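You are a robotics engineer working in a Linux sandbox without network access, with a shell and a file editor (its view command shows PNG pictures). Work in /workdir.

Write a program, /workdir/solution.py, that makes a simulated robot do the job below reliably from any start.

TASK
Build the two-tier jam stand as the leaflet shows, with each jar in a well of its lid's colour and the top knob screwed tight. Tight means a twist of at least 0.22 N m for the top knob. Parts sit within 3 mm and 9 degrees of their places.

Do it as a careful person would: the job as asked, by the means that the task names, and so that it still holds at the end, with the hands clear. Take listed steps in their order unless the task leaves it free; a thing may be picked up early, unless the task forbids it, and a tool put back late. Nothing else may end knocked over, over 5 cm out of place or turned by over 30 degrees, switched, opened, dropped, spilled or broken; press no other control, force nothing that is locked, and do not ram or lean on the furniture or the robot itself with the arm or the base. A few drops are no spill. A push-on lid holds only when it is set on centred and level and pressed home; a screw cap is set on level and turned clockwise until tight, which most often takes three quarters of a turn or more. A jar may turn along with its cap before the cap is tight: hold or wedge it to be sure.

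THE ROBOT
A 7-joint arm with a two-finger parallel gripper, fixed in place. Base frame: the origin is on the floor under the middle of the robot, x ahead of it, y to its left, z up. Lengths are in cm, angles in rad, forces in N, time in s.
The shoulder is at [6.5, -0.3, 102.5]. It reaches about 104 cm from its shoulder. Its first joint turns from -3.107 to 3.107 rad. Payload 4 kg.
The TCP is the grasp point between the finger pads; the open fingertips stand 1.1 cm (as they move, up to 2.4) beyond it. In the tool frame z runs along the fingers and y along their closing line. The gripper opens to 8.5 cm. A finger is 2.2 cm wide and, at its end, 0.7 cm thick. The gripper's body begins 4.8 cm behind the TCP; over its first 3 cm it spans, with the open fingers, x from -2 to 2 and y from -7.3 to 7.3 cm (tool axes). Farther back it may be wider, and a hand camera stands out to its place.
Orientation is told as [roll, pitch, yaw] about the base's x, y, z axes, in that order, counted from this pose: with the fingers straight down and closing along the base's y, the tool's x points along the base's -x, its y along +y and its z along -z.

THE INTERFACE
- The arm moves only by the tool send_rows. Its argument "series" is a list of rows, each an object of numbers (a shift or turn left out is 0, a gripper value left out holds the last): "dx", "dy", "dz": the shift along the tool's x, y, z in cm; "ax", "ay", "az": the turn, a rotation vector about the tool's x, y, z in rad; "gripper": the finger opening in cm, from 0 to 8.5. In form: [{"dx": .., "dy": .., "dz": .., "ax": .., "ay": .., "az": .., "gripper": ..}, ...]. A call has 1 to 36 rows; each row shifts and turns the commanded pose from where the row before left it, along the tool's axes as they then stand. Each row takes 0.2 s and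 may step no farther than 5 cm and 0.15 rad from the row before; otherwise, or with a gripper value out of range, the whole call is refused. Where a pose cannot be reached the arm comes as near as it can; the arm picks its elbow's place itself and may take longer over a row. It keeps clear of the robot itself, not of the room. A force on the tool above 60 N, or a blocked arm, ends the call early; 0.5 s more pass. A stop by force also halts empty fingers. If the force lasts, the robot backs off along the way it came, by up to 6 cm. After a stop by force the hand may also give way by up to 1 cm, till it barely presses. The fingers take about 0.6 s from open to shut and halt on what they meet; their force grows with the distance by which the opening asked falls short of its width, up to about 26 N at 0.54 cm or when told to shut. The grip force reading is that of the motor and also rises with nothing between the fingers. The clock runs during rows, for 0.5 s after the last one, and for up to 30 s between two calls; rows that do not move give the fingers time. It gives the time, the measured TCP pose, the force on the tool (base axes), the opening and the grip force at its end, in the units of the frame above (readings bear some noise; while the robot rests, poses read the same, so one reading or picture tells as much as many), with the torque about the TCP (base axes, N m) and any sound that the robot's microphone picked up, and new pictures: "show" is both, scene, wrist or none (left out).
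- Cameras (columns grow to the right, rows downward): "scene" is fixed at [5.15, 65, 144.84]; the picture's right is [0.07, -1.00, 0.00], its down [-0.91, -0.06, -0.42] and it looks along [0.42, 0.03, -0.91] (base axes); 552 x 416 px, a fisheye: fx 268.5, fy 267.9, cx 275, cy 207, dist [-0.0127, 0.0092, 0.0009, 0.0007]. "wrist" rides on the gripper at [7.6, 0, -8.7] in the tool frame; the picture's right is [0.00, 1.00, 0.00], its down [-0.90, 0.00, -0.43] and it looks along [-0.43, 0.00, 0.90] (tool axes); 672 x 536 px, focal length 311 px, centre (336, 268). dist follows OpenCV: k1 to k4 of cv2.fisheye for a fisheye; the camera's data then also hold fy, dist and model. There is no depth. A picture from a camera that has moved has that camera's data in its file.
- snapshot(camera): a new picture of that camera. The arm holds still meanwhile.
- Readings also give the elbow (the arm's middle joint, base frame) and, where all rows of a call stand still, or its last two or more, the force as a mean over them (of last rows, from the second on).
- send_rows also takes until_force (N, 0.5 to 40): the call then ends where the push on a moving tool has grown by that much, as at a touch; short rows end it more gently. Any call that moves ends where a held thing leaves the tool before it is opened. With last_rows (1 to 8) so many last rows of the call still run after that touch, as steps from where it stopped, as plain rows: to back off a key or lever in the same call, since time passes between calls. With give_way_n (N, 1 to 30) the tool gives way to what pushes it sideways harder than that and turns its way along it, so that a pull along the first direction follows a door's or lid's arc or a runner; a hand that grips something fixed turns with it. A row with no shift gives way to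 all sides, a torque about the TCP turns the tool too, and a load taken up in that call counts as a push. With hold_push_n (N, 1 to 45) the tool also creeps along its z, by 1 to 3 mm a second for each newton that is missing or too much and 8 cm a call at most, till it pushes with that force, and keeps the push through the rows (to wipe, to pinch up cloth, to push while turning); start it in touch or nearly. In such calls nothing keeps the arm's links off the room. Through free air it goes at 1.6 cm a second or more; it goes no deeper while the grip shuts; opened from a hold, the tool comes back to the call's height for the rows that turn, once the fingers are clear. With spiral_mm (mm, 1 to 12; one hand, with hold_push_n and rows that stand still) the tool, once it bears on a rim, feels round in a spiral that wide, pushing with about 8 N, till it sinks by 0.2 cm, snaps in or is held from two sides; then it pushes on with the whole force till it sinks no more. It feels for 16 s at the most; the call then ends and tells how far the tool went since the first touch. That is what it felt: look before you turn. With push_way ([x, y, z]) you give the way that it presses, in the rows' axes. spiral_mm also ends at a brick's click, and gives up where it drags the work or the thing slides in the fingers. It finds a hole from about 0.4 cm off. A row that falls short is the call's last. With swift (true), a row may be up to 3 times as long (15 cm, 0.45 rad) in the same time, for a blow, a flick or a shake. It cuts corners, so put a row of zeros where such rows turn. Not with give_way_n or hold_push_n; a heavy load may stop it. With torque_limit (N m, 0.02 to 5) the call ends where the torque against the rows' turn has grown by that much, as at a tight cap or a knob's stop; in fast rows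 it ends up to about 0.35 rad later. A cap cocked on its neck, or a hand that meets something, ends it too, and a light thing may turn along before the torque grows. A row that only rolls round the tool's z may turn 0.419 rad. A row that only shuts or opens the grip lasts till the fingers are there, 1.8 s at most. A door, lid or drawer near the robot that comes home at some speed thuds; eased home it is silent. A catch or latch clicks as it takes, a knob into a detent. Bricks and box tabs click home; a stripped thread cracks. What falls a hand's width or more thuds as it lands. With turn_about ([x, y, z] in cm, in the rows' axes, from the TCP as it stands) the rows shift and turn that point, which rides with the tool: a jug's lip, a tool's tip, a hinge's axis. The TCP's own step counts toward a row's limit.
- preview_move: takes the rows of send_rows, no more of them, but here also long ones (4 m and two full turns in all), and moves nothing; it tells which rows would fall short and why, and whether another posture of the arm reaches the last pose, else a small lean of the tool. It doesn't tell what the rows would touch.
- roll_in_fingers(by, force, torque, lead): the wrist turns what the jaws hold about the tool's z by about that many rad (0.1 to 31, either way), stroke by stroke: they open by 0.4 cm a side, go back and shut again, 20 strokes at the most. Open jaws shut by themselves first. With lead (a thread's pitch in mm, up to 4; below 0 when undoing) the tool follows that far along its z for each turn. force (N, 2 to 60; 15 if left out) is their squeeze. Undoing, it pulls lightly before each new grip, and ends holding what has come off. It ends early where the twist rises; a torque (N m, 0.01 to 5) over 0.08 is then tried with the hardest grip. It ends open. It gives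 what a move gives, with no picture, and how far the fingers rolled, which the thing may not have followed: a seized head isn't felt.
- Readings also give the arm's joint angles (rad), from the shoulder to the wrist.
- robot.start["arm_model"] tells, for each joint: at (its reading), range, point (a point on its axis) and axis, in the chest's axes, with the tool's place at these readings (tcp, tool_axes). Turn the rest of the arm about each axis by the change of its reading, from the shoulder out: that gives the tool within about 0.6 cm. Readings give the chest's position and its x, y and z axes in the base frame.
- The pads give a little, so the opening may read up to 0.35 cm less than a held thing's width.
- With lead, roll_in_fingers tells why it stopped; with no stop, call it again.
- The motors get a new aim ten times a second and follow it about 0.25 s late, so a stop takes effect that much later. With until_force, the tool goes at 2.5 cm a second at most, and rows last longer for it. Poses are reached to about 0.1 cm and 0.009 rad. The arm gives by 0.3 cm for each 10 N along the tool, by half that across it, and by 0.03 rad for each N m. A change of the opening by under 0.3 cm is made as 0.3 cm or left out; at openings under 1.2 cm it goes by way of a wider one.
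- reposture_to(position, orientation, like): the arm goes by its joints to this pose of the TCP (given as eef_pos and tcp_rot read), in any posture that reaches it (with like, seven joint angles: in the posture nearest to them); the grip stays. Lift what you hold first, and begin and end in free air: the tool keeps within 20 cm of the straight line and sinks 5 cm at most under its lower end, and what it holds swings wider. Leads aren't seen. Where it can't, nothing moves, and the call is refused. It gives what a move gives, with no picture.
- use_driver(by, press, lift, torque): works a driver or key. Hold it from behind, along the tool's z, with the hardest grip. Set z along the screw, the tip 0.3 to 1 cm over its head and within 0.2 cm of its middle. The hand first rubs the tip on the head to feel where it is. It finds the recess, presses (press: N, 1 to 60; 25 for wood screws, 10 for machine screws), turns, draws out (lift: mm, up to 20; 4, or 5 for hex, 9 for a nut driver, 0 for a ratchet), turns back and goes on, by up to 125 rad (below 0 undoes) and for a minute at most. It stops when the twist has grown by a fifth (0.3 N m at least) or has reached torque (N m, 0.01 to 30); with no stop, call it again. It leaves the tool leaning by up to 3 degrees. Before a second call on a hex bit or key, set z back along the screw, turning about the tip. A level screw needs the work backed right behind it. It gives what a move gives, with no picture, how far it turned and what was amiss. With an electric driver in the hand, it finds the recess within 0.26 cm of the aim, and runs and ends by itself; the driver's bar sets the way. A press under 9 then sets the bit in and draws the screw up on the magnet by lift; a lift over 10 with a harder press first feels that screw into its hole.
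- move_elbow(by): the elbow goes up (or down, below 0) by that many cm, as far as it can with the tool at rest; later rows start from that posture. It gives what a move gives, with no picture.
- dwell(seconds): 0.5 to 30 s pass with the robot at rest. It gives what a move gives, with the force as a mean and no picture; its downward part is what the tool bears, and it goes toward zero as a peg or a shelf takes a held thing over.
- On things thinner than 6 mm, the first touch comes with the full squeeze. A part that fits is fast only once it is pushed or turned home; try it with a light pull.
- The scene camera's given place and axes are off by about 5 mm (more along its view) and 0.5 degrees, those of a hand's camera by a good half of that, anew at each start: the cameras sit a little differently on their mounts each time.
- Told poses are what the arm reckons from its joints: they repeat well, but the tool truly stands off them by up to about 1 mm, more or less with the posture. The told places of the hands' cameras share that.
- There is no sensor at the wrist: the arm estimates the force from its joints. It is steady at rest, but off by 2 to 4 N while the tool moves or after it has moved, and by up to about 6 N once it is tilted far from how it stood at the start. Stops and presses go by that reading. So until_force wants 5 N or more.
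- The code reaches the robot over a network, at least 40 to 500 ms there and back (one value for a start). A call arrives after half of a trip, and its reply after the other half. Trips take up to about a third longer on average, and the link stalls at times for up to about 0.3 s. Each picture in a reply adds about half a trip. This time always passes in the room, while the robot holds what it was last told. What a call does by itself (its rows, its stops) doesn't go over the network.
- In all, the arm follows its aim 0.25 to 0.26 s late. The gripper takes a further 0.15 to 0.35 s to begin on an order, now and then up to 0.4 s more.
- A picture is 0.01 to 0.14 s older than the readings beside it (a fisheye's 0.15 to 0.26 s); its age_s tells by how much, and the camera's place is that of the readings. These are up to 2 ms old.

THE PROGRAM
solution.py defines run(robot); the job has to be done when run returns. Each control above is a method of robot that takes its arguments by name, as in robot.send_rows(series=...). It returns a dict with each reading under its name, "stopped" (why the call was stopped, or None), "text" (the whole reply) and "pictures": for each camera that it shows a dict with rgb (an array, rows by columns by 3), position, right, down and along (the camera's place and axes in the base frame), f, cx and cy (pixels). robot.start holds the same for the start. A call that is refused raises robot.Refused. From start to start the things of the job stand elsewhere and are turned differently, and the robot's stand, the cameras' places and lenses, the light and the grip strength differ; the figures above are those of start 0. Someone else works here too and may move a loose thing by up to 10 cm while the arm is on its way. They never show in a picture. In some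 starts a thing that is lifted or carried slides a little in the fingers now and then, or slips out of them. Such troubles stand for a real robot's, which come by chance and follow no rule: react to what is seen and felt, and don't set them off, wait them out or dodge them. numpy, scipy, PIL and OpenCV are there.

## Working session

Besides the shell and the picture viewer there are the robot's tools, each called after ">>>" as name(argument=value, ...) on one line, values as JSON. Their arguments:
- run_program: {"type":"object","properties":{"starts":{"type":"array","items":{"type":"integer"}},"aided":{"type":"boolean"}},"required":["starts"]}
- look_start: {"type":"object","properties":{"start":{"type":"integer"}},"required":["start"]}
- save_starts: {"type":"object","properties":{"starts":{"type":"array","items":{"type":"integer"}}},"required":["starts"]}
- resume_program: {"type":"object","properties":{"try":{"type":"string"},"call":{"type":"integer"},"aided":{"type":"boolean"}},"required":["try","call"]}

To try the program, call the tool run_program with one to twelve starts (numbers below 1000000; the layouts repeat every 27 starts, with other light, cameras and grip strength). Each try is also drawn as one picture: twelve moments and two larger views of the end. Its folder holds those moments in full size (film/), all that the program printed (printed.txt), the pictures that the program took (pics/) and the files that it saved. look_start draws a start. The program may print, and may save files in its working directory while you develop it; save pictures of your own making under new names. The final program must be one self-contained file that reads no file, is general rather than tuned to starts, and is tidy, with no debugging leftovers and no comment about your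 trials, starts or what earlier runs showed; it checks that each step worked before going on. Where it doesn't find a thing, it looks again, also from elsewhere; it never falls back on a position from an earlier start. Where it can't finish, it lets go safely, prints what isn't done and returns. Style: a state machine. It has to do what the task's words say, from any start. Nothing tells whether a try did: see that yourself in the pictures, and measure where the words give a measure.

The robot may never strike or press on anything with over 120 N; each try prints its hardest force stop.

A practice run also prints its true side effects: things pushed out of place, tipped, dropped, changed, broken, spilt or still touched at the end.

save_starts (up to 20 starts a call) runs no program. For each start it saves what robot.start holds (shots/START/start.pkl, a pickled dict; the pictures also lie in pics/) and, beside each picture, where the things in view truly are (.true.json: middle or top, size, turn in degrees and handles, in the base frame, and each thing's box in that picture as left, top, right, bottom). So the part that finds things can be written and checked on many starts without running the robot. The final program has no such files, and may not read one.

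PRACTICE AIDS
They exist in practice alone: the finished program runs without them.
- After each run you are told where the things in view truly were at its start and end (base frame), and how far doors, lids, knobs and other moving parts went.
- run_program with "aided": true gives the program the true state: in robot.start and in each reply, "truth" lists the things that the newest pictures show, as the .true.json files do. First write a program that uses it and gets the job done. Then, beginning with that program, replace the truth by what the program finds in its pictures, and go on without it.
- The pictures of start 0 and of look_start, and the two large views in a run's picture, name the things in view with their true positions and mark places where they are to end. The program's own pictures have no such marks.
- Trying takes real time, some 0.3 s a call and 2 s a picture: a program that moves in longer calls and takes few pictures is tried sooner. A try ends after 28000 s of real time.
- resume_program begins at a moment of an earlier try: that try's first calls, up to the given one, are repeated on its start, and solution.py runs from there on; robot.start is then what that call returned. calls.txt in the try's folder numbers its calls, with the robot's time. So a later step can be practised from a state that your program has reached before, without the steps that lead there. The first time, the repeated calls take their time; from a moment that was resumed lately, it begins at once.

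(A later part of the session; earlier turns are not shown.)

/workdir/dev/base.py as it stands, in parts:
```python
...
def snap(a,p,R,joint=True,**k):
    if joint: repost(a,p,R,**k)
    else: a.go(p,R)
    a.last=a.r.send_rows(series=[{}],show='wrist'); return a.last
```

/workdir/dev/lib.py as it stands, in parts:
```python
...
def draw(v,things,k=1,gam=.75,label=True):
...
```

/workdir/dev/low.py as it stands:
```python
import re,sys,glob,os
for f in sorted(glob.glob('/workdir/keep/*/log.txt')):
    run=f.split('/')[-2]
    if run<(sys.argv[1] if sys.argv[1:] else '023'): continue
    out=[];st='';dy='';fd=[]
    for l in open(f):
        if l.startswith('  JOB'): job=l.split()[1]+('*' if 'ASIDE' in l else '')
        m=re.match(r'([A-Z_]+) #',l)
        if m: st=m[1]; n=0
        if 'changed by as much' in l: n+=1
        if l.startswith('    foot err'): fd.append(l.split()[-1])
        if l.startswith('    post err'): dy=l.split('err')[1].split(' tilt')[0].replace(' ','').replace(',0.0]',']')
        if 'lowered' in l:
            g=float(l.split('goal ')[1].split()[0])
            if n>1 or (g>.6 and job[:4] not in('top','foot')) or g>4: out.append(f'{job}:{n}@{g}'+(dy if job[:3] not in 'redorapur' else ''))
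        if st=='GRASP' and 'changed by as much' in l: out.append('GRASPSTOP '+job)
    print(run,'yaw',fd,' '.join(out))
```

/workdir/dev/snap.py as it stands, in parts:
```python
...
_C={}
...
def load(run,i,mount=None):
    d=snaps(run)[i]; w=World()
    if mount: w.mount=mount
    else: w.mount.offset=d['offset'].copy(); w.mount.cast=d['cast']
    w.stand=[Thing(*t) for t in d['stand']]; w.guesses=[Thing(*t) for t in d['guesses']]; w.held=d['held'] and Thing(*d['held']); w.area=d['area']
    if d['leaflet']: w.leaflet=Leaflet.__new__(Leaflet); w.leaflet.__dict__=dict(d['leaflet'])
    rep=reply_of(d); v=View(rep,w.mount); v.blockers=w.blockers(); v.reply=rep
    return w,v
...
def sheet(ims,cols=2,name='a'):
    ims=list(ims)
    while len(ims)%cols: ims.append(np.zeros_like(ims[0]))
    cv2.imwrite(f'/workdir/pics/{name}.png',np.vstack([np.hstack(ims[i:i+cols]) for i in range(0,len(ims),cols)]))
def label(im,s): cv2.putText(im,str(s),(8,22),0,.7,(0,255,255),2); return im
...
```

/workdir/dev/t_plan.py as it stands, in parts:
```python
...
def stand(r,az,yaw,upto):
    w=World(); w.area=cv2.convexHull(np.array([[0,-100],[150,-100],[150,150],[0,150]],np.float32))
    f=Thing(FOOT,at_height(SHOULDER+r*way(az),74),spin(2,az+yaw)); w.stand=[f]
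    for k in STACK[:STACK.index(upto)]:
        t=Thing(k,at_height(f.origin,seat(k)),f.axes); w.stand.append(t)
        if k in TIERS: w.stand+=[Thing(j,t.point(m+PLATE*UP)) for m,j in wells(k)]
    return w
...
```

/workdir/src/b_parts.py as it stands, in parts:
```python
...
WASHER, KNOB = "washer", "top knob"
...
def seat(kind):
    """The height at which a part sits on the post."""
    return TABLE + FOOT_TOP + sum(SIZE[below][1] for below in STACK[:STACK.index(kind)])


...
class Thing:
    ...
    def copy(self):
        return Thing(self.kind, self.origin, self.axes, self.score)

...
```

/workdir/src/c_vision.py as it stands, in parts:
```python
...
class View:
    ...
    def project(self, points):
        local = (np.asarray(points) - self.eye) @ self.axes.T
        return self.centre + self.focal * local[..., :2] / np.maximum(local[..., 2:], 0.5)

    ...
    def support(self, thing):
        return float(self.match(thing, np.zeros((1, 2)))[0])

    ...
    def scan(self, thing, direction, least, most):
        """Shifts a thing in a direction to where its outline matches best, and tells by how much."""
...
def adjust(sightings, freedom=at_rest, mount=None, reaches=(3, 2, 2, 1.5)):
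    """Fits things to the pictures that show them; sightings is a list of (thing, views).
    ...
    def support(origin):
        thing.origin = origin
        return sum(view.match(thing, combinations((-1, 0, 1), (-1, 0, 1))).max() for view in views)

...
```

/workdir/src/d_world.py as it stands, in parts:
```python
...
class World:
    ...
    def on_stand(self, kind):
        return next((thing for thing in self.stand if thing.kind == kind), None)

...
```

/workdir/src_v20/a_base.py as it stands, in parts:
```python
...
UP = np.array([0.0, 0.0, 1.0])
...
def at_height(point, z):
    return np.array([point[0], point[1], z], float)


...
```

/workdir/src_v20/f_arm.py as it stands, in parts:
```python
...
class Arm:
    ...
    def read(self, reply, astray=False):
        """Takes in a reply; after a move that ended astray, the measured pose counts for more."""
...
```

>>> run_program(starts=[52,28,54,57,59,62,64,67], aided=true)

```text
start 52: the program ran to its end; ended at 1557 s after 620 calls; force stops 0; side effects: none; picture: runs/030_start52/film.png
truly, at the start (base frame, cm): jam stand foot middle [29.9, 39.4, 84.3], turned -153.0 degrees; large tier middle [14.6, 65.9, 75.4], turned 47.0 degrees; small tier middle [58.1, 34.3, 75.4], turned -43.0 degrees; strawberry jam jar middle [58.3, 0.5, 76.1], turned -59.0 degrees; marmalade jar middle [75.6, 17.2, 76.1], turned 139.0 degrees; strawberry jam jar middle [37.2, 52.4, 76.1], turned 163.0 degrees; marmalade jar middle [29.6, 16.2, 76.1], turned -172.0 degrees; strawberry jam jar middle [51.0, 45.4, 76.1], turned -113.0 degrees; marmalade jar middle [67.4, 11.4, 76.1], turned -76.0 degrees; strawberry jam jar middle [41.0, 19.8, 76.1], turned 70.0 degrees; marmalade jar middle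 [68.4, 23.4, 76.1], turned 176.0 degrees; grape jelly jar middle [38.4, 13.0, 76.1], turned -8.0 degrees; grape jelly jar middle [58.1, 17.4, 76.1], turned 135.0 degrees; grape jelly jar middle [47.7, 52.8, 76.1], turned 13.0 degrees; grape jelly jar middle [49.7, 13.5, 76.1], turned -92.0 degrees; short black sleeve middle [11.0, 42.3, 75.0], turned 34.0 degrees
truly, at the end (base frame, cm): jam stand foot middle [29.9, 39.4, 84.3], turned -153.0 degrees; large tier middle [30.0, 39.4, 79.4], turned 27.0 degrees; small tier middle [29.9, 39.4, 87.4], turned 29.0 degrees; strawberry jam jar middle [22.2, 35.6, 80.8], turned 6.0 degrees; marmalade jar middle [27.3, 31.3, 80.8], turned 150.0 degrees; strawberry jam jar middle [37.8, 43.3, 80.8], turned 159.0 degrees; marmalade jar middle [32.8, 47.7, 80.8], turned -148.0 degrees; marmalade jar middle [21.7, 42.1, 80.8], turned -16.0 degrees; strawberry jam jar middle [33.8, 31.7, 80.8], turned 89.0 degrees; marmalade jar middle [38.2, 36.7, 80.8], turned -169.0 degrees; grape jelly jar middle [27.6, 43.7, 88.8], turned 48.0 degrees; grape jelly jar middle [25.5, 37.0, 88.8], turned 164.0 degrees; grape jelly jar middle [34.4, 41.7, 88.8], turned 17.0 degrees; grape jelly jar middle [32.4, 35.0, 88.8], turned -40.0 degrees; long brass sleeve middle [30.0, 39.4, 83.4], turned -88.0 degrees; green sleeve middle [30.0, 39.4, 90.5], turned -15.0 degrees
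CARRY: stopped in row 7: the held thing left the tool; the commanded pose is now the measured one
The red jar has slipped out of the fingers.
The stand is built, with each jar in its well and the knob tight.
end {'study': 1, 'grasp': 23, 'lower': 22, 'recover': 1, 'search': 1, 'inspect': 3, 'tighten': 11}

start 28: the program ran to its end; ended at 1530 s after 564 calls; force stops 0; side effects: none; picture: runs/030_start28/film.png
truly, at the start (base frame, cm): jam stand foot middle [54.9, 22.3, 84.3], turned -54.0 degrees; large tier middle [35.1, 53.7, 75.4], turned 45.0 degrees; small tier middle [73.7, 14.6, 75.4], turned -44.0 degrees; strawberry jam jar middle [64.2, -22.9, 76.1], turned 88.0 degrees; marmalade jar middle [85.9, 5.5, 76.1], turned 40.0 degrees; strawberry jam jar middle [42.6, 12.6, 76.1], turned -80.0 degrees; marmalade jar middle [58.1, -12.2, 76.1], turned 130.0 degrees; strawberry jam jar middle [36.1, 22.9, 76.1], turned 140.0 degrees; marmalade jar middle [60.7, -2.4, 76.1], turned -145.0 degrees; strawberry jam jar middle [84.5, -9.4, 76.1], turned 9.0 degrees; marmalade jar middle [61.3, 7.1, 76.1], turned -132.0 degrees; grape jelly jar middle [55.3, 2.8, 76.1], turned -149.0 degrees; grape jelly jar middle [69.6, -12.7, 76.1], turned 43.0 degrees; grape jelly jar middle [40.0, 31.9, 76.1], turned -127.0 degrees; grape jelly jar middle [51.1, 38.5, 76.1], turned -67.0 degrees; short black sleeve middle [30.0, 19.2, 75.0], turned -62.0 degrees
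truly, at the end (base frame, cm): large tier middle [54.9, 22.3, 79.4], turned -54.0 degrees; small tier middle [54.9, 22.3, 87.4], turned -53.0 degrees; strawberry jam jar middle [47.9, 17.2, 80.8], turned 85.0 degrees; marmalade jar middle [46.4, 23.6, 80.8], turned 82.0 degrees; strawberry jam jar middle [61.9, 27.4, 80.8], turned -91.0 degrees; marmalade jar middle [53.5, 13.7, 80.8], turned 168.0 degrees; strawberry jam jar middle [60.0, 15.2, 80.8], turned 117.0 degrees; marmalade jar middle [56.3, 30.9, 80.8], turned -140.0 degrees; strawberry jam jar middle [49.9, 29.4, 80.8], turned 65.0 degrees; marmalade jar middle [63.6, 20.9, 80.8], turned -119.0 degrees; grape jelly jar middle [51.8, 26.3, 88.8], turned -169.0 degrees; grape jelly jar middle [50.8, 19.3, 88.8], turned 79.0 degrees; grape jelly jar middle [57.9, 18.4, 88.8], turned -167.0 degrees; grape jelly jar middle [58.8, 25.3, 88.8], turned -112.0 degrees; green sleeve middle [55.0, 22.3, 90.5], turned -161.0 degrees; thick washer middle [55.0, 22.3, 92.6], turned -58.0 degrees
CARRY: stopped in row 22: the held thing left the tool; the commanded pose is now the measured one
The orange jar has slipped out of the fingers.
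The stand is built, with each jar in its well and the knob tight.
end {'study': 1, 'grasp': 21, 'lower': 21, 'recover': 1, 'search': 1, 'inspect': 3, 'tighten': 11}

start 54: the program ran to its end; ended at 1598 s after 580 calls; force stops 0; side effects: none; picture: runs/030_start54/film.png
truly, at the start (base frame, cm): jam stand foot middle [50.6, 45.5, 84.3], turned -46.0 degrees; large tier middle [34.6, 66.5, 75.4], turned -164.0 degrees; small tier middle [72.1, 40.8, 75.4], turned 41.0 degrees; strawberry jam jar middle [60.4, 10.1, 76.1], turned 100.0 degrees; marmalade jar middle [66.9, 3.2, 76.1], turned 111.0 degrees; strawberry jam jar middle [63.7, 29.5, 76.1], turned -18.0 degrees; marmalade jar middle [54.2, 14.5, 76.1], turned -13.0 degrees; strawberry jam jar middle [64.6, 55.0, 76.1], turned 44.0 degrees; marmalade jar middle [70.6, 23.4, 76.1], turned -33.0 degrees; strawberry jam jar middle [46.7, 30.5, 76.1], turned -21.0 degrees; marmalade jar middle [76.5, 16.7, 76.1], turned 21.0 degrees; grape jelly jar middle [50.8, 22.2, 76.1], turned -25.0 degrees; grape jelly jar middle [69.9, 12.8, 76.1], turned -69.0 degrees; grape jelly jar middle [77.2, 2.8, 76.1], turned -3.0 degrees; grape jelly jar middle [82.2, 29.6, 76.1], turned 81.0 degrees; short black sleeve middle [8.5, 58.0, 75.0], turned -19.0 degrees
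truly, at the end (base frame, cm): large tier middle [50.6, 45.5, 79.4], turned -136.0 degrees; small tier middle [50.6, 45.5, 87.4], turned 45.0 degrees; strawberry jam jar middle [44.3, 39.5, 80.8], turned 164.0 degrees; marmalade jar middle [50.4, 36.9, 80.8], turned 146.0 degrees; strawberry jam jar middle [56.7, 39.2, 80.8], turned 8.0 degrees; marmalade jar middle [50.7, 54.2, 80.8], turned 5.0 degrees; strawberry jam jar middle [44.6, 51.8, 80.8], turned 69.0 degrees; marmalade jar middle [59.3, 45.3, 80.8], turned 16.0 degrees; strawberry jam jar middle [56.9, 51.5, 80.8], turned -72.0 degrees; marmalade jar middle [41.9, 45.7, 80.8], turned 60.0 degrees; grape jelly jar middle [54.1, 49.0, 88.8], turned -7.0 degrees; grape jelly jar middle [47.1, 49.1, 88.8], turned -67.0 degrees; grape jelly jar middle [47.0, 41.9, 88.8], turned 35.0 degrees; grape jelly jar middle [54.2, 41.9, 88.8], turned 146.0 degrees; green sleeve middle [50.5, 45.5, 90.5], turned -73.0 degrees; thick washer middle [50.6, 45.5, 92.6], turned -51.0 degrees
CARRY: stopped in row 6: the held thing left the tool; the commanded pose is now the measured one
The purple jar has slipped out of the fingers.
CARRY: stopped in row 14: the held thing left the tool; the commanded pose is now the measured one
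The green sleeve has slipped out of the fingers.
The stand is built, with each jar in its well and the knob tight.
end {'study': 1, 'grasp': 22, 'lower': 20, 'inspect': 3, 'recover': 2, 'search': 2, 'tighten': 12}

start 57: the program ran to its end; ended at 1791 s after 605 calls; force stops 0; side effects: none; picture: runs/030_start57/film.png
truly, at the start (base frame, cm): jam stand foot middle [49.3, 49.9, 84.3], turned -48.0 degrees; large tier middle [18.5, 71.4, 75.4], turned -40.0 degrees; small tier middle [57.6, 32.7, 75.4], turned -38.0 degrees; strawberry jam jar middle [74.1, 2.7, 76.1], turned -72.0 degrees; marmalade jar middle [77.8, 22.2, 76.1], turned 160.0 degrees; strawberry jam jar middle [31.4, 39.9, 76.1], turned -113.0 degrees; marmalade jar middle [44.9, 11.4, 76.1], turned -100.0 degrees; strawberry jam jar middle [51.2, 20.2, 76.1], turned 34.0 degrees; marmalade jar middle [37.6, 21.6, 76.1], turned -100.0 degrees; strawberry jam jar middle [65.9, -4.3, 76.1], turned 42.0 degrees; marmalade jar middle [62.0, 13.0, 76.1], turned -103.0 degrees; grape jelly jar middle [13.3, 48.8, 76.1], turned 60.0 degrees; grape jelly jar middle [57.1, 6.9, 76.1], turned -22.0 degrees; grape jelly jar middle [44.9, 24.9, 76.1], turned 78.0 degrees; grape jelly jar middle [41.5, 40.4, 76.1], turned 124.0 degrees; short black sleeve middle [23.2, 48.4, 75.0], turned -23.0 degrees
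truly, at the end (base frame, cm): large tier middle [33.1, 56.4, 79.4], turned -26.0 degrees; small tier middle [33.0, 56.4, 87.4], turned -25.0 degrees; strawberry jam jar middle [25.2, 60.2, 80.8], turned -2.0 degrees; marmalade jar middle [24.8, 53.6, 80.8], turned -144.0 degrees; strawberry jam jar middle [36.8, 64.2, 80.8], turned -137.0 degrees; marmalade jar middle [30.2, 64.7, 80.8], turned -77.0 degrees; strawberry jam jar middle [40.8, 52.5, 80.8], turned 76.0 degrees; marmalade jar middle [41.2, 59.3, 80.8], turned -107.0 degrees; strawberry jam jar middle [29.3, 48.5, 80.8], turned 140.0 degrees; marmalade jar middle [35.8, 48.2, 80.8], turned -59.0 degrees; grape jelly jar middle [37.5, 54.2, 88.8], turned 34.0 degrees; grape jelly jar middle [30.9, 51.9, 88.8], turned 31.0 degrees; grape jelly jar middle [28.5, 58.4, 88.8], turned 147.0 degrees; grape jelly jar middle [35.1, 60.8, 88.8], turned 123.0 degrees; green sleeve middle [33.0, 56.4, 90.5], turned 31.0 degrees; thick washer middle [33.1, 56.4, 92.6], turned 159.0 degrees
CARRY: stopped in row 6: the held thing left the tool; the commanded pose is now the measured one
The red jar has slipped out of the fingers.
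The stand is built, with each jar in its well and the knob tight.
end {'study': 2, 'grasp': 22, 'lower': 21, 'recover': 1, 'search': 1, 'inspect': 3, 'tighten': 16}

start 59: the program ran to its end; ended at 1652 s after 618 calls; force stops 0; side effects: none; picture: runs/030_start59/film.png
truly, at the start (base frame, cm): jam stand foot middle [51.0, 30.5, 84.3], turned -54.0 degrees; large tier middle [38.9, 54.7, 75.4], turned -45.0 degrees; small tier middle [81.8, 16.0, 75.4], turned -46.0 degrees; strawberry jam jar middle [65.3, -8.2, 76.1], turned -61.0 degrees; marmalade jar middle [59.9, -14.0, 76.1], turned 147.0 degrees; strawberry jam jar middle [74.4, -1.3, 76.1], turned 30.0 degrees; marmalade jar middle [45.0, 8.4, 76.1], turned 124.0 degrees; strawberry jam jar middle [30.5, 20.5, 76.1], turned -103.0 degrees; marmalade jar middle [54.6, 12.2, 76.1], turned 64.0 degrees; strawberry jam jar middle [49.1, 0.0, 76.1], turned 31.0 degrees; marmalade jar middle [74.2, 26.5, 76.1], turned 26.0 degrees; grape jelly jar middle [59.6, 19.9, 76.1], turned 89.0 degrees; grape jelly jar middle [85.1, 1.3, 76.1], turned -75.0 degrees; grape jelly jar middle [69.9, -19.9, 76.1], turned 39.0 degrees; grape jelly jar middle [63.8, 37.0, 76.1], turned 104.0 degrees; short black sleeve middle [20.9, 44.4, 75.0], turned 120.0 degrees
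truly, at the end (base frame, cm): jam stand foot middle [51.0, 30.5, 84.3], turned -53.0 degrees; large tier middle [51.1, 30.5, 79.4], turned -143.0 degrees; small tier middle [51.0, 30.5, 87.4], turned 37.0 degrees; strawberry jam jar middle [44.0, 25.3, 80.8], turned -49.0 degrees; marmalade jar middle [42.5, 31.7, 80.8], turned -154.0 degrees; strawberry jam jar middle [45.9, 37.4, 80.8], turned 78.0 degrees; strawberry jam jar middle [58.0, 35.7, 80.8], turned -110.0 degrees; marmalade jar middle [59.7, 29.3, 80.8], turned 47.0 degrees; strawberry jam jar middle [56.3, 23.5, 80.8], turned 73.0 degrees; marmalade jar middle [49.9, 21.9, 80.8], turned 32.0 degrees; grape jelly jar middle [54.0, 26.6, 88.8], turned 68.0 degrees; grape jelly jar middle [48.1, 34.5, 88.8], turned -67.0 degrees; grape jelly jar middle [47.0, 27.5, 88.8], turned 90.0 degrees; grape jelly jar middle [54.9, 33.5, 88.8], turned 107.0 degrees; green sleeve middle [51.0, 30.5, 90.5], turned 39.0 degrees; thick washer middle [51.1, 30.6, 92.6], turned -50.0 degrees
The stand is built, with each jar in its well and the knob tight.
end {'study': 1, 'grasp': 21, 'lower': 21, 'inspect': 3, 'tighten': 12}

start 62: the program ran to its end; ended at 1975 s after 680 calls; force stops 0; side effects: none; picture: runs/030_start62/film.png
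truly, at the start (base frame, cm): jam stand foot middle [52.6, 43.7, 84.3], turned -39.0 degrees; large tier middle [30.7, 64.9, 75.4], turned 44.0 degrees; small tier middle [73.5, 25.4, 75.4], turned -30.0 degrees; strawberry jam jar middle [46.2, 14.2, 76.1], turned 138.0 degrees; marmalade jar middle [58.4, 17.2, 76.1], turned -69.0 degrees; strawberry jam jar middle [87.8, 13.4, 76.1], turned -147.0 degrees; marmalade jar middle [52.5, 7.6, 76.1], turned 167.0 degrees; strawberry jam jar middle [38.5, 22.4, 76.1], turned 169.0 degrees; marmalade jar middle [76.1, -11.6, 76.1], turned 109.0 degrees; strawberry jam jar middle [69.8, 0.5, 76.1], turned 176.0 degrees; marmalade jar middle [61.8, 9.3, 76.1], turned -74.0 degrees; grape jelly jar middle [54.0, 26.0, 76.1], turned 113.0 degrees; grape jelly jar middle [79.7, -3.7, 76.1], turned -58.0 degrees; grape jelly jar middle [43.0, 36.0, 76.1], turned 173.0 degrees; grape jelly jar middle [85.8, 4.4, 76.1], turned 164.0 degrees; short black sleeve middle [28.2, 40.4, 75.0], turned -127.0 degrees
truly, at the end (base frame, cm): large tier middle [49.9, 41.0, 79.4], turned 58.0 degrees; small tier middle [50.0, 41.0, 87.4], turned -30.0 degrees; strawberry jam jar middle [57.2, 36.3, 80.8], turned 168.0 degrees; marmalade jar middle [58.3, 42.9, 80.8], turned -94.0 degrees; strawberry jam jar middle [45.4, 33.6, 80.8], turned -141.0 degrees; marmalade jar middle [48.0, 49.4, 80.8], turned 172.0 degrees; strawberry jam jar middle [54.5, 48.3, 80.8], turned 160.0 degrees; marmalade jar middle [41.5, 39.1, 80.8], turned -165.0 degrees; strawberry jam jar middle [42.6, 45.5, 80.8], turned -137.0 degrees; marmalade jar middle [51.8, 32.5, 80.8], turned -48.0 degrees; grape jelly jar middle [52.4, 45.3, 88.8], turned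 98.0 degrees; grape jelly jar middle [47.4, 36.7, 88.8], turned -14.0 degrees; grape jelly jar middle [54.2, 38.5, 88.8], turned 149.0 degrees; grape jelly jar middle [45.7, 43.5, 88.8], turned 178.0 degrees; green sleeve middle [50.0, 41.0, 90.5], turned -144.0 degrees; thick washer middle [50.0, 41.0, 92.6], turned 159.0 degrees
CARRY: stopped in row 6: the held thing left the tool; the commanded pose is now the measured one
The red jar has slipped out of the fingers.
CARRY: stopped in row 14: the held thing left the tool; the commanded pose is now the measured one
The top knob has slipped out of the fingers.
The stand is built, with each jar in its well and the knob tight.
end {'study': 2, 'grasp': 27, 'lower': 25, 'search': 4, 'recover': 2, 'inspect': 3, 'tighten': 11}

start 64: the program ran to its end; ended at 2264 s after 849 calls; force stops 0; side effects: none; picture: runs/030_start64/film.png
truly, at the start (base frame, cm): jam stand foot middle [22.0, 42.9, 84.3], turned 63.0 degrees; large tier middle [17.6, 73.4, 75.4], turned 45.0 degrees; small tier middle [54.2, 45.4, 75.4], turned -40.0 degrees; strawberry jam jar middle [37.5, 39.3, 76.1], turned -131.0 degrees; marmalade jar middle [69.5, 42.4, 76.1], turned 88.0 degrees; strawberry jam jar middle [37.8, 30.7, 76.1], turned 53.0 degrees; marmalade jar middle [42.4, 25.1, 76.1], turned -43.0 degrees; strawberry jam jar middle [28.7, 59.0, 76.1], turned 60.0 degrees; marmalade jar middle [51.5, 22.0, 76.1], turned -37.0 degrees; strawberry jam jar middle [63.8, 24.2, 76.1], turned -110.0 degrees; marmalade jar middle [34.7, 23.8, 76.1], turned -35.0 degrees; grape jelly jar middle [7.9, 50.1, 76.1], turned 55.0 degrees; grape jelly jar middle [53.2, 8.8, 76.1], turned -27.0 degrees; grape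 jelly jar middle [31.1, 32.8, 76.1], turned -52.0 degrees; grape jelly jar middle [44.9, 14.2, 76.1], turned 163.0 degrees; short black sleeve middle [-1.6, 52.4, 75.0], turned -31.0 degrees
truly, at the end (base frame, cm): large tier middle [22.1, 42.9, 79.4], turned 60.0 degrees; small tier middle [22.0, 42.9, 87.4], turned -27.0 degrees; strawberry jam jar middle [26.4, 50.5, 80.8], turned -86.0 degrees; marmalade jar middle [24.3, 34.6, 80.8], turned 70.0 degrees; strawberry jam jar middle [29.5, 38.7, 80.8], turned 65.0 degrees; marmalade jar middle [30.5, 45.2, 80.8], turned -18.0 degrees; strawberry jam jar middle [14.5, 47.3, 80.8], turned 53.0 degrees; marmalade jar middle [13.6, 40.7, 80.8], turned 16.0 degrees; strawberry jam jar middle [17.7, 35.4, 80.8], turned -15.0 degrees; marmalade jar middle [19.8, 51.3, 80.8], turned 28.0 degrees; grape jelly jar middle [24.3, 47.3, 88.8], turned 6.0 degrees; grape jelly jar middle [19.8, 38.4, 88.8], turned 33.0 degrees; grape jelly jar middle [17.6, 45.1, 88.8], turned 33.0 degrees; grape jelly jar middle [26.5, 40.6, 88.8], turned -124.0 degrees; green sleeve middle [22.0, 43.0, 90.5], turned 173.0 degrees; thick washer middle [22.1, 43.0, 92.6], turned -39.0 degrees
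Not done: the knob is not tight; not all jars were seen in their wells
end {'study': 1, 'grasp': 21, 'lower': 21, 'inspect': 2, 'tighten': 41}

start 67: the program ran to its end; ended at 1560 s after 585 calls; force stops 0; side effects: none; picture: runs/030_start67/film.png
truly, at the start (base frame, cm): jam stand foot middle [49.6, 47.9, 84.3], turned -143.0 degrees; large tier middle [24.9, 65.0, 75.4], turned 33.0 degrees; small tier middle [73.8, 32.3, 75.4], turned -129.0 degrees; strawberry jam jar middle [82.2, 19.1, 76.1], turned 133.0 degrees; marmalade jar middle [76.4, -1.7, 76.1], turned -123.0 degrees; strawberry jam jar middle [57.0, 26.7, 76.1], turned 6.0 degrees; marmalade jar middle [61.5, 19.8, 76.1], turned -44.0 degrees; strawberry jam jar middle [68.4, 47.2, 76.1], turned 7.0 degrees; marmalade jar middle [68.6, 16.4, 76.1], turned -136.0 degrees; strawberry jam jar middle [71.8, 5.4, 76.1], turned 4.0 degrees; marmalade jar middle [39.0, 32.5, 76.1], turned 43.0 degrees; grape jelly jar middle [49.6, 20.6, 76.1], turned -30.0 degrees; grape jelly jar middle [80.2, 8.2, 76.1], turned -35.0 degrees; grape jelly jar middle [47.5, 29.1, 76.1], turned 102.0 degrees; grape jelly jar middle [61.7, 38.2, 76.1], turned -124.0 degrees; short black sleeve middle [37.3, 53.0, 75.0], turned 78.0 degrees
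truly, at the end (base frame, cm): large tier middle [47.6, 46.2, 79.4], turned 48.0 degrees; small tier middle [47.5, 46.2, 87.4], turned -130.0 degrees; strawberry jam jar middle [41.2, 52.0, 80.8], turned 178.0 degrees; marmalade jar middle [47.9, 37.6, 80.8], turned -65.0 degrees; strawberry jam jar middle [53.9, 40.3, 80.8], turned 17.0 degrees; marmalade jar middle [47.1, 54.9, 80.8], turned -42.0 degrees; strawberry jam jar middle [53.4, 52.7, 80.8], turned -26.0 degrees; marmalade jar middle [38.9, 45.8, 80.8], turned -96.0 degrees; strawberry jam jar middle [41.7, 39.9, 80.8], turned 17.0 degrees; marmalade jar middle [56.2, 46.6, 80.8], turned 55.0 degrees; grape jelly jar middle [43.7, 49.5, 88.8], turned -34.0 degrees; grape jelly jar middle [44.3, 42.4, 88.8], turned 7.0 degrees; grape jelly jar middle [51.4, 43.0, 88.8], turned 156.0 degrees; grape jelly jar middle [50.6, 50.0, 88.8], turned -66.0 degrees; green sleeve middle [47.6, 46.2, 90.5], turned 165.0 degrees; thick washer middle [47.6, 46.2, 92.6], turned -75.0 degrees
The stand is built, with each jar in its well and the knob tight.
end {'study': 3, 'find_stand': 1, 'grasp': 22, 'lower': 22, 'inspect': 3, 'tighten': 11}
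```

```bash
cd /workdir; cp -r runs/030_* keep/; python dev/low.py 30 2>&1 | tail -12 | cut -c1-220; grep -h "^    foot\|FINAL" keep/030*/log.txt; grep -n "JOB top knob" -A400 keep/030_start64/log.txt | grep -v "CHOOSE\|stand \|tier \|  pic" | cut -c1-230 | head -60;  grep "knob z" keep/030_start64/log.txt | awk '{printf "%s/%s ",$3,$5}'; echo; grep "knob z" keep/030_start57/log.txt | awk '{printf "%s/%s ",$3,$5}'
```

```text
    foot err[0.06, 0.08, 0.0] tilt 0/0.0 dyaw 2.0
FINAL jar offsets [0.04, 0.04, 0.04, 0.04, 0.06, 0.09, 0.09, 0.09, 0.11, 0.11, 0.11, 0.13] tilts 0
    foot err[0.1, -0.06, 0.0] tilt 0/0.0 dyaw -6.0
FINAL jar offsets [0.03, 0.04, 0.07, 0.08, 0.08, 0.11, 0.14, 0.16, 0.16, 0.16, 0.17, 0.18] tilts 0
    foot err[0.01, -0.14, 0.0] tilt 0/0.0 dyaw 1.5
FINAL jar offsets [0.05, 0.05, 0.05, 0.05, 0.06, 0.06, 0.06, 0.07, 0.07, 0.09, 0.09, 0.11] tilts 0
    foot err[0.06, -0.07, 0.0] tilt 0/0.0 dyaw 0.5
    foot err[0.07, -0.11, 0.0] tilt 0/0.0 dyaw 2.5
FINAL jar offsets [0.03, 0.08, 0.08, 0.08, 0.09, 0.1, 0.12, 0.12, 0.13, 0.13, 0.14, 0.15] tilts 0
    foot err[-0.06, 0.21, 0.0] tilt 0/0.0 dyaw 2.0
FINAL jar offsets [0.01, 0.02, 0.02, 0.02, 0.02, 0.06, 0.06, 0.06, 0.09, 0.09, 0.11, 0.16] tilts 0
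    foot err[0.09, 0.05, 0.0] tilt 0/0.0 dyaw 1.5
    foot err[0.02, -0.05, 0.0] tilt 0/0.0 dyaw 2.5
FINAL jar offsets [0.03, 0.06, 0.08, 0.1, 0.1, 0.1, 0.1, 0.1, 0.11, 0.12, 0.13, 0.14] tilts 0
    foot err[0.18, -0.0, 0.0] tilt 0/0.0 dyaw 0.0
    foot err[-0.12, -0.0, 0.0] tilt 0/0.0 dyaw 1.0
    foot err[-0.08, 0.06, 0.0] tilt 0/0.0 dyaw 1.0
    foot err[-0.05, -0.01, 0.0] tilt 0/0.0 dyaw 2.0
FINAL jar offsets [0.03, 0.04, 0.05, 0.06, 0.07, 0.07, 0.09, 0.1, 0.12, 0.18, 0.18, 0.18] tilts 0
24:  JOB top knob ASIDE from[33.4, 49.9, 74.0] lean 0.0>0.0 score 0.70 to[48.0, 32.0, 74.0] grip h0.00 t0.30 cpu 0.3
25-APPROACH #30 t90.0 pose[23.85, 38.18, 96.5, 1.91, 0.93] q[0.5, 0.3, -0.1, 2.3, -1.3, 0.9, 2.5]
30-    thing n/a score 0.77
31-GRASP #36 t107.8 pose[33.18, 49.76, 83.54, 1.07, 0.3] q[1.1, 0.7, -0.0, 1.7, 0.0, 0.5, 0.0]
32-    width 3.36
33-    gripped n/a 39.2
34-CARRY #41 t118.0 pose[33.22, 49.61, 78.85, 1.07, 0.3] q[1.1, 0.7, -0.0, 1.8, 0.0, 0.3, -0.0]
35-    carried n/a 3.36 [-0.1, -0.2, -1.4]
36-ALIGN #42 t124.4 pose[47.69, 31.76, 79.51, 0.65, 0.3] q[0.7, 0.7, 0.0, 1.9, -0.1, 0.3, 0.1]
38-    load n/a False sup 0.52 cov 0.62 slid 0.05
39-LOWER #44 t127.1 pose[47.66, 31.79, 79.54, 0.65, 0.3] q[0.7, 0.7, 0.0, 1.9, -0.1, 0.3, 0.1]
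40-    lowered n/a above goal 0.02 [0.1, 0.3, -1.7]
41-RELEASE #45 t129.1 pose[47.66, 31.8, 77.86, 0.65, 0.3] q[0.7, 0.7, 0.0, 1.9, -0.1, 0.2, 0.1]
42-CHECK #47 t132.4 pose[47.66, 31.8, 81.66, 0.65, 0.3] q[0.7, 0.6, 0.0, 1.9, -0.1, 0.3, 0.0]
45-  JOB purple jar ASIDE from[31.1, 32.7, 74.0] lean 0.0>0.0 score 0.74 to[56.0, 30.0, 74.0] grip h-0.26 t0.15 cpu 0.3
46-APPROACH #48 t133.4 pose[47.66, 31.8, 81.66, 0.65, 0.3] q[0.7, 0.6, 0.0, 1.9, -0.1, 0.3, 0.0]
51-    thing err[0.02, -0.14, 0.0] tilt 0/0.0 score 0.81
52-GRASP #54 t148.6 pose[31.11, 32.58, 83.35, 0.65, 0.15] q[0.9, 0.5, 0.0, 2.1, 0.1, 0.5, -0.4]
53-    width 4.2
54-    gripped err[-0.07, -0.02, 0.02] tilt 0/0.1 39.7
55-CARRY #59 t158.8 pose[31.02, 32.59, 78.76, 0.65, 0.15] q[1.0, 0.6, 0.0, 2.1, 0.1, 0.3, -0.4]
56-    carried err[-0.04, -0.06, 0.03] tilt 0/0.2 4.2 [0.7, -1.0, 0.0]
57-ALIGN #60 t165.5 pose[55.91, 29.94, 79.56, 0.54, 0.15] q[0.5, 0.8, -0.0, 1.5, 0.0, 0.7, -0.0]
59-    load err[0.07, -0.08, 0.04] tilt 0/0.2 False sup 0.77 cov 0.65 slid 0.10
60-LOWER #62 t168.2 pose[55.85, 30.02, 79.54, 0.54, 0.15] q[0.5, 0.8, -0.0, 1.5, 0.0, 0.7, -0.0]
61-    lowered err[0.04, -0.08, 0.1] tilt 0/0.2 above goal 0.10 [0.6, -1.0, -0.2]
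62-RELEASE #64 t171.2 pose[55.85, 30.02, 77.87, 0.54, 0.15] q[0.5, 0.8, -0.0, 1.5, 0.0, 0.6, -0.0]
63-CHECK #66 t174.3 pose[55.85, 30.02, 82.19, 0.54, 0.15] q[0.5, 0.8, -0.0, 1.5, 0.0, 0.7, -0.0]
66-  JOB black sleeve  from[-1.5, 52.4, 74.0] lean 0.0>0.0 score 0.86 to[22.2, 42.9, 76.0] grip h-0.80 t0.93 cpu 1.2
67-APPROACH #67 t175.2 pose[55.85, 30.02, 82.19, 0.54, 0.15] q[0.5, 0.8, -0.0, 1.5, 0.0, 0.7, -0.0]
72-    thing err[0.05, -0.03, 0.0] tilt 0/0.0 score 0.85
73-GRASP #73 t198.6 pose[-2.23, 51.54, 83.29, 0.93, 0.93] q[1.6, 1.1, -0.9, 2.0, -1.3, -1.6, 0.5]
74-    width 2.48
75-    gripped err[-0.03, 0.03, 0.05] tilt 0/0.2 39.5
76-CARRY #78 t209.6 pose[-2.19, 51.51, 77.64, 0.93, 0.93] q[1.6, 1.2, -0.8, 2.0, -1.2, -1.6, 0.4]
77-    carried err[-0.08, -0.0, 0.0] tilt 1/0.3 2.4 [1.0, -0.9, -0.1]
78-ALIGN #80 t219.1 pose[16.98, 42.05, 98.05, 0.16, 0.92] q[1.3, 0.7, -1.0, 1.9, -1.9, -1.7, 0.6]
80-    load err[-0.1, -0.07, -0.01] tilt 1/0.3 False sup 0.82 cov 0.60 slid 0.10
82-    post err[0.03, -0.06, 0.0] tilt 0/0.0 dyaw 0.0 sup 0.52 cov 0.50
83-LOWER #82 t222.2 pose[21.0, 42.75, 98.05, 0.16, 0.92] q[1.2, 0.7, -1.0, 1.9, -1.8, -1.6, 0.6]
84-    lowered err[-0.04, -0.09, 0.07] tilt 0/0.2 above goal 0.07 [0.9, -1.4, 2.2]
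85-RELEASE #85 t234.0 pose[20.98, 42.76, 78.67, 0.16, 0.92] q[1.3, 1.1, -0.7, 2.0, -1.6, -1.6, 0.2]
86-CHECK #87 t239.5 pose[20.95, 42.75, 98.08, 0.16, 0.92] q[1.2, 0.7, -1.0, 1.9, -1.8, -1.6, 0.6]
88-    confirms True black sleeve err[0.03, -0.06, 0.0] tilt 0/0.0 sup 0.44 cov 0.61
91-APPROACH #88 t240.4 pose[20.95, 42.75, 98.08, 0.16, 0.92] q[1.2, 0.7, -1.0, 1.9, -1.8, -1.6, 0.6]
96-    thing err[0.09, 0.1, 0.0] tilt 0/0.0 dyaw 0.4 score 0.68
97-GRASP #94 t261.2 pose[18.45, 72.79, 83.29, 2.36, 0.93] q[0.7, 1.3, -0.9, 1.1, -0.1, 0.7, 1.5]
98-    width 2.48
99-    gripped err[-0.0, -0.04, -0.01] tilt 0/0.2 dyaw 0.4 40.1
100-CARRY #99 t270.8 pose[18.44, 72.75, 78.39, 2.36, 0.93] q[0.7, 1.4, -0.9, 1.1, -0.1, 0.7, 1.6]
101-    carried err[-0.01, -0.07, 0.03] tilt 0/0.2 dyaw 0.2 2.48 [2.8, 1.5, -5.1]
102-ALIGN #101 t282.3 pose[39.94, 33.73, 98.82, 2.67, 0.93] q[0.0, 1.0, -1.0, 1.1, -0.1, 1.6, 1.9]
104-    load err[0.04, 0.05, 0.03] tilt 0/0.1 dyaw 0.3 False sup 0.68 cov 0.55 slid 0.10
106-    post err[0.05, 0.06, 0.0] tilt 0/0.0 dyaw 0.0 sup 0.48 cov 0.39
107-LOWER #103 t289.1 pose[22.9, 42.44, 98.79, 2.67, 0.93] q[0.1, 0.9, -1.0, 1.6, -0.2, 1.2, 1.8]
108-    lowered err[0.07, 0.06, -0.04] tilt 0/0.1 dyaw 0.2 above goal 0.06 [2.2, -0.7, -4.3]
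109-RELEASE #106 t300.2 pose[22.9, 42.41, 81.41, 2.67, 0.93] q[0.2, 1.2, -0.9, 1.6, -0.1, 0.9, 2.0]
110-CHECK #108 t305.3 pose[22.9, 42.42, 98.82, 2.67, 0.93] q[0.1, 0.9, -1.0, 1.6, -0.2, 1.2, 1.8]
114-  JOB red jar  from[37.5, 39.1, 74.0] lean 0.0>0.0 score 0.85 to[26.0, 50.7, 78.7] grip h-0.79 t0.00 cpu 0.2
115-APPROACH #109 t306.2 pose[22.9, 42.42, 98.82, 2.67, 0.93] q[0.1, 0.9, -1.0, 1.6, -0.2, 1.2, 1.8]
93.96/0.62 93.75/0.29 93.75/0.24 93.75/0.23 93.67/0.31 93.51/0.30 93.76/0.59 93.65/0.58 93.59/0.60 93.49/0.58 93.41/0.62 93.32/0.58 93.06/0.62 93.06/0.16 93.05/0.30 93.05/0.21 93.07/0.32 93.07/0.19 93.07/0.34 93.07/0.18 93.10/0.30 93.10/0.17 93.10/0.31 93.10/0.17 93.07/0.32 93.07/0.20 93.10/0.30 93.10/0.20 93.07/0.33 93.07/0.18 93.05/0.32 93.05/0.19 93.05/0.31 93.05/0.20 93.05/0.30 93.05/0.19 93.11/0.32 93.11/0.17 93.10/0.32 93.10/0.18 93.07/0.34 93.07/0.20 93.08/0.30 93.08/0.21 93.11/0.33 93.11/0.21 93.10/0.33 93.10/0.19 93.12/0.34 93.12/0.21 93.10/0.31 93.10/0.20 93.09/0.33 93.09/0.20 93.11/0.34 93.11/0.21 93.11/0.32 93.11/0.17 93.12/0.31 93.12/0.19 93.10/0.35 93.10/0.21 93.06/0.34 93.06/0.18 93.11/0.32 93.11/0.20 93.11/0.36 93.11/0.18 93.06/0.33 93.06/0.18 93.10/0.33 93.10/0.22 
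93.92/0.58 93.61/0.52 93.78/0.52 93.69/0.57 93.59/0.65 93.52/0.46 93.47/0.59 93.36/0.61 93.30/0.63 93.24/0.56 93.22/0.65 93.01/0.55 93.21/0.61 93.01/0.42 93.21/0.66 93.03/0.43 93.00/0.45 
```

```bash
cd /workdir && grep "^THREAD" -A400 keep/030_start64/log.txt | grep "pic\|knob z\|TEXT\|^TIGHT" | cut -c1-130 | sed -n '1,12p;36,56p'; for r in keep/02[5-9]* keep/030*; do echo -n "${r#keep/} "; grep "knob z" $r/log.txt | awk '{printf "%s/%s ",substr($3,3),substr($5,3)}' | tail -c 110; echo; done
```

```text
TIGHTEN #488 t1239.6 pose[21.96, 42.89, 97.45, 0.31, -0.0] q[1.2, 0.4, -0.0, 1.6, 0.0, 1.2, -0.9]
  pic 116
    knob z 93.96 sup 0.62
TIGHTEN #493 t1261.2 pose[21.96, 42.95, 96.54, -0.79, -0.0] q[1.3, 0.4, 0.1, 1.6, -0.1, 1.1, -2.0]
  pic 117
  pic 118
    knob z 93.75 sup 0.29
  pic 119
    knob z 93.75 sup 0.24
TIGHTEN #503 t1305.7 pose[22.0, 42.87, 101.0, 2.37, -0.0] q[1.1, 0.4, -0.2, 1.5, 0.1, 1.3, 1.1]
  pic 120
  pic 121
TIGHTEN #543 t1461.2 pose[22.04, 42.91, 97.08, -0.79, -0.0] q[1.3, 0.4, 0.1, 1.6, -0.0, 1.2, -2.0]
  pic 131
    knob z 93.32 sup 0.58
TIGHTEN #548 t1485.5 pose[21.99, 42.91, 96.99, -0.79, 0.0] q[1.3, 0.4, 0.1, 1.6, -0.0, 1.1, -2.0]
    TEXT fingers rolled: 1.239 | strokes: 3 | stopped: the twist at the wrist rose to the torque asked for
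  pic 132
    knob z 93.06 sup 0.62
TIGHTEN #553 t1514.1 pose[22.03, 42.87, 96.93, 1.7, 0.01] q[0.9, 0.5, -0.5, 1.6, 0.2, 1.2, 0.3]
    TEXT fingers rolled: 0.0 | strokes: 2 | stopped: the twist at the wrist rose to the torque asked for
  pic 133
    knob z 93.06 sup 0.16
TIGHTEN #558 t1535.1 pose[22.07, 42.89, 100.19, 3.21, -0.0] q[0.7, 0.5, -0.9, 1.5, 0.4, 1.3, 1.6]
  pic 134
  pic 135
    knob z 93.05 sup 0.30
    TEXT fingers rolled: 0.017 | strokes: 2 | stopped: the twist at the wrist rose to the torque asked for
  pic 136
    knob z 93.05 sup 0.21
TIGHTEN #568 t1562.7 pose[22.16, 42.9, 100.28, 3.17, -0.0] q[1.2, 0.4, -0.0, 1.5, 0.0, 1.2, 2.0]
  pic 137
  pic 138
025_start3 .88/61 .80/70 .70/68 .62/68 .58/66 .47/62 .42/67 .35/64 .22/67 .15/63 .14/54 
025_start4 .86/64 .87/68 .73/67 .67/69 .60/70 .50/66 .41/69 .38/68 .26/64 .19/69 .16/60 .16/64 
025_start5 .82/62 .71/68 .65/62 .54/63 .51/63 .43/60 .33/64 .25/63 .15/56 .14/72 .10/67 
025_start6 .94/60 .80/58 .77/61 .61/56 .60/57 .49/64 .43/61 .35/62 .25/61 .23/61 .13/43 .14/48 
026_start10 .83/62 .79/68 .71/67 .57/64 .57/68 .48/66 .37/66 .32/69 .20/70 .18/68 .09/49 .20/68 .13/64 .07/51 
026_start11 .90/68 .82/68 .69/66 .62/67 .60/64 .44/70 .41/69 .30/67 .20/70 .18/62 .19/60 
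026_start12 
026_start13 .80/67 .68/67 .66/66 .55/60 .47/65 .39/63 .32/64 .26/65 .16/63 .19/65 .09/66 
026_start14 
026_start7 
026_start8 .91/63 .79/62 .71/60 .63/66 .52/59 .50/57 .34/61 .31/59 .23/66 .22/63 .10/70 .14/71 
026_start9 .86/69 .73/68 .67/69 .61/72 .50/70 .46/67 .37/68 .26/71 .22/71 .17/71 .06/67 .03/68 
028_start12 .82/69 .78/66 .68/69 .58/67 .52/67 .38/76 .37/71 .30/67 .17/69 .15/66 .10/59 
028_start14 
028_start15 .84/65 .71/67 .65/62 .59/68 .48/66 .44/64 .33/67 .24/62 .19/64 .12/66 .08/69 .11/70 
028_start16 
028_start17 .82/63 .74/62 .62/66 .51/59 .48/58 .39/67 .31/57 .23/62 .10/63 .10/55 .18/63 .17/65 
028_start18 .85/59 .74/65 .63/61 .60/63 .46/67 .40/60 .33/59 .26/63 .18/60 .09/66 .10/61 
028_start19 
028_start7 
029_start28 .74/52 .62/62 .47/58 .45/57 .33/61 .25/56 .22/60 .16/60 .05/53 .14/66 .01/67 
029_start47 .80/58 .71/66 .66/69 .55/67 .51/64 .38/64 .31/68 .26/69 .15/66 .13/68 .10/68 .13/67 
029_start48 .78/65 .64/66 .60/65 .48/67 .41/65 .33/68 .26/66 .19/65 .08/69 .11/68 .15/58 .16/58 
029_start49 .73/62 .65/68 .51/64 .50/65 .37/68 .32/62 .24/67 .14/66 .07/63 .07/64 .08/66 .08/70 
029_start50 .00/24 .55/59 .72/29 .59/44 .50/41 .43/41 .40/33 .33/39 .21/57 .12/36 .06/68 .96/63 
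029_start51 .86/67 .70/66 .66/68 .57/67 .45/68 .43/65 .33/65 .24/65 .20/64 .15/70 .15/65 
029_start52 
029_start53 .82/51 .71/62 .62/65 .56/65 .46/59 .42/64 .33/60 .24/60 .18/59 .16/60 .10/73 .10/73 
030_start28 .75/55 .62/61 .52/60 .48/57 .38/62 .27/60 .22/62 .15/60 .03/58 .03/62 .02/68 
030_start52 .80/41 .77/73 .66/63 .60/69 .53/73 .42/62 .38/73 .26/69 .17/61 .19/66 .11/62 
030_start54 .00/43 .57/46 .90/45 .77/40 .74/47 .62/40 .52/53 .49/52 .37/52 .34/55 .31/49 .02/31 .97/37 
030_start57 1/52 .78/52 .69/57 .59/65 .52/46 .47/59 .36/61 .30/63 .24/56 .22/65 .01/55 .21/61 .01/42 .21/66 .03/43 .00/45 
030_start59 9/53 .79/19 .75/63 .75/18 .68/46 .68/21 .55/54 .26/25 .26/16 .45/46 .45/18 .32/56 .32/20 .29/43 .30/55 .30/66 
030_start62 .90/59 .69/63 .80/64 .69/55 .61/64 .51/64 .46/55 .41/58 .28/60 .20/63 .15/70 .15/71 
030_start64 1/32 .11/17 .12/31 .12/19 .10/35 .10/21 .06/34 .06/18 .11/32 .11/20 .11/36 .11/18 .06/33 .06/18 .10/33 .10/22 
030_start67 .83/58 .75/63 .66/65 .61/65 .53/64 .44/64 .36/63 .29/64 .21/63 .17/73 .21/67 
```

```bash
cd /workdir && cat > /tmp/kn.py <<'E'
import sys; sys.argv=['x']
exec(open('/workdir/dev/snap.py').read())
import re
ims=[]
def pics(run):
    out=[];p=None
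    for l in open(f'keep/{run}/log.txt'):
        if l.startswith('  pic'): p=int(l.split()[1])
        if 'knob z' in l: out.append(p)
    return out
for run,ii in (('030_start64',(0,2,12,13,14)),('030_start59',(-10,-8)),('030_start54',(-2,-1)),('030_start57',(-2,-3)),('029_start50',(-3,))):
    P=pics(run)
    for i in ii:
        w,v=load(run,P[i]); k=w.on_stand(KNOB); k.origin=at_height(w.stand[0].origin,seat(KNOB)); v.scan(k,UP,-.3,1.2); adjust([(k,[v])],lambda _:np.diag([.05,.05,.3,0,0,0]))
        x,y=(v.project(k.middle)*2).astype(int); im=draw(v,[k],2,label=False)[y-170:y+170,x-200:x+200].copy()
        ims.append(label(im,'%s %d %.2f %.2f'%(run[-2:],P[i],k.origin[2],v.support(k))))
    _C.clear()
sheet(ims,4)
E
python /tmp/kn.py
```

```text
(no output)
```

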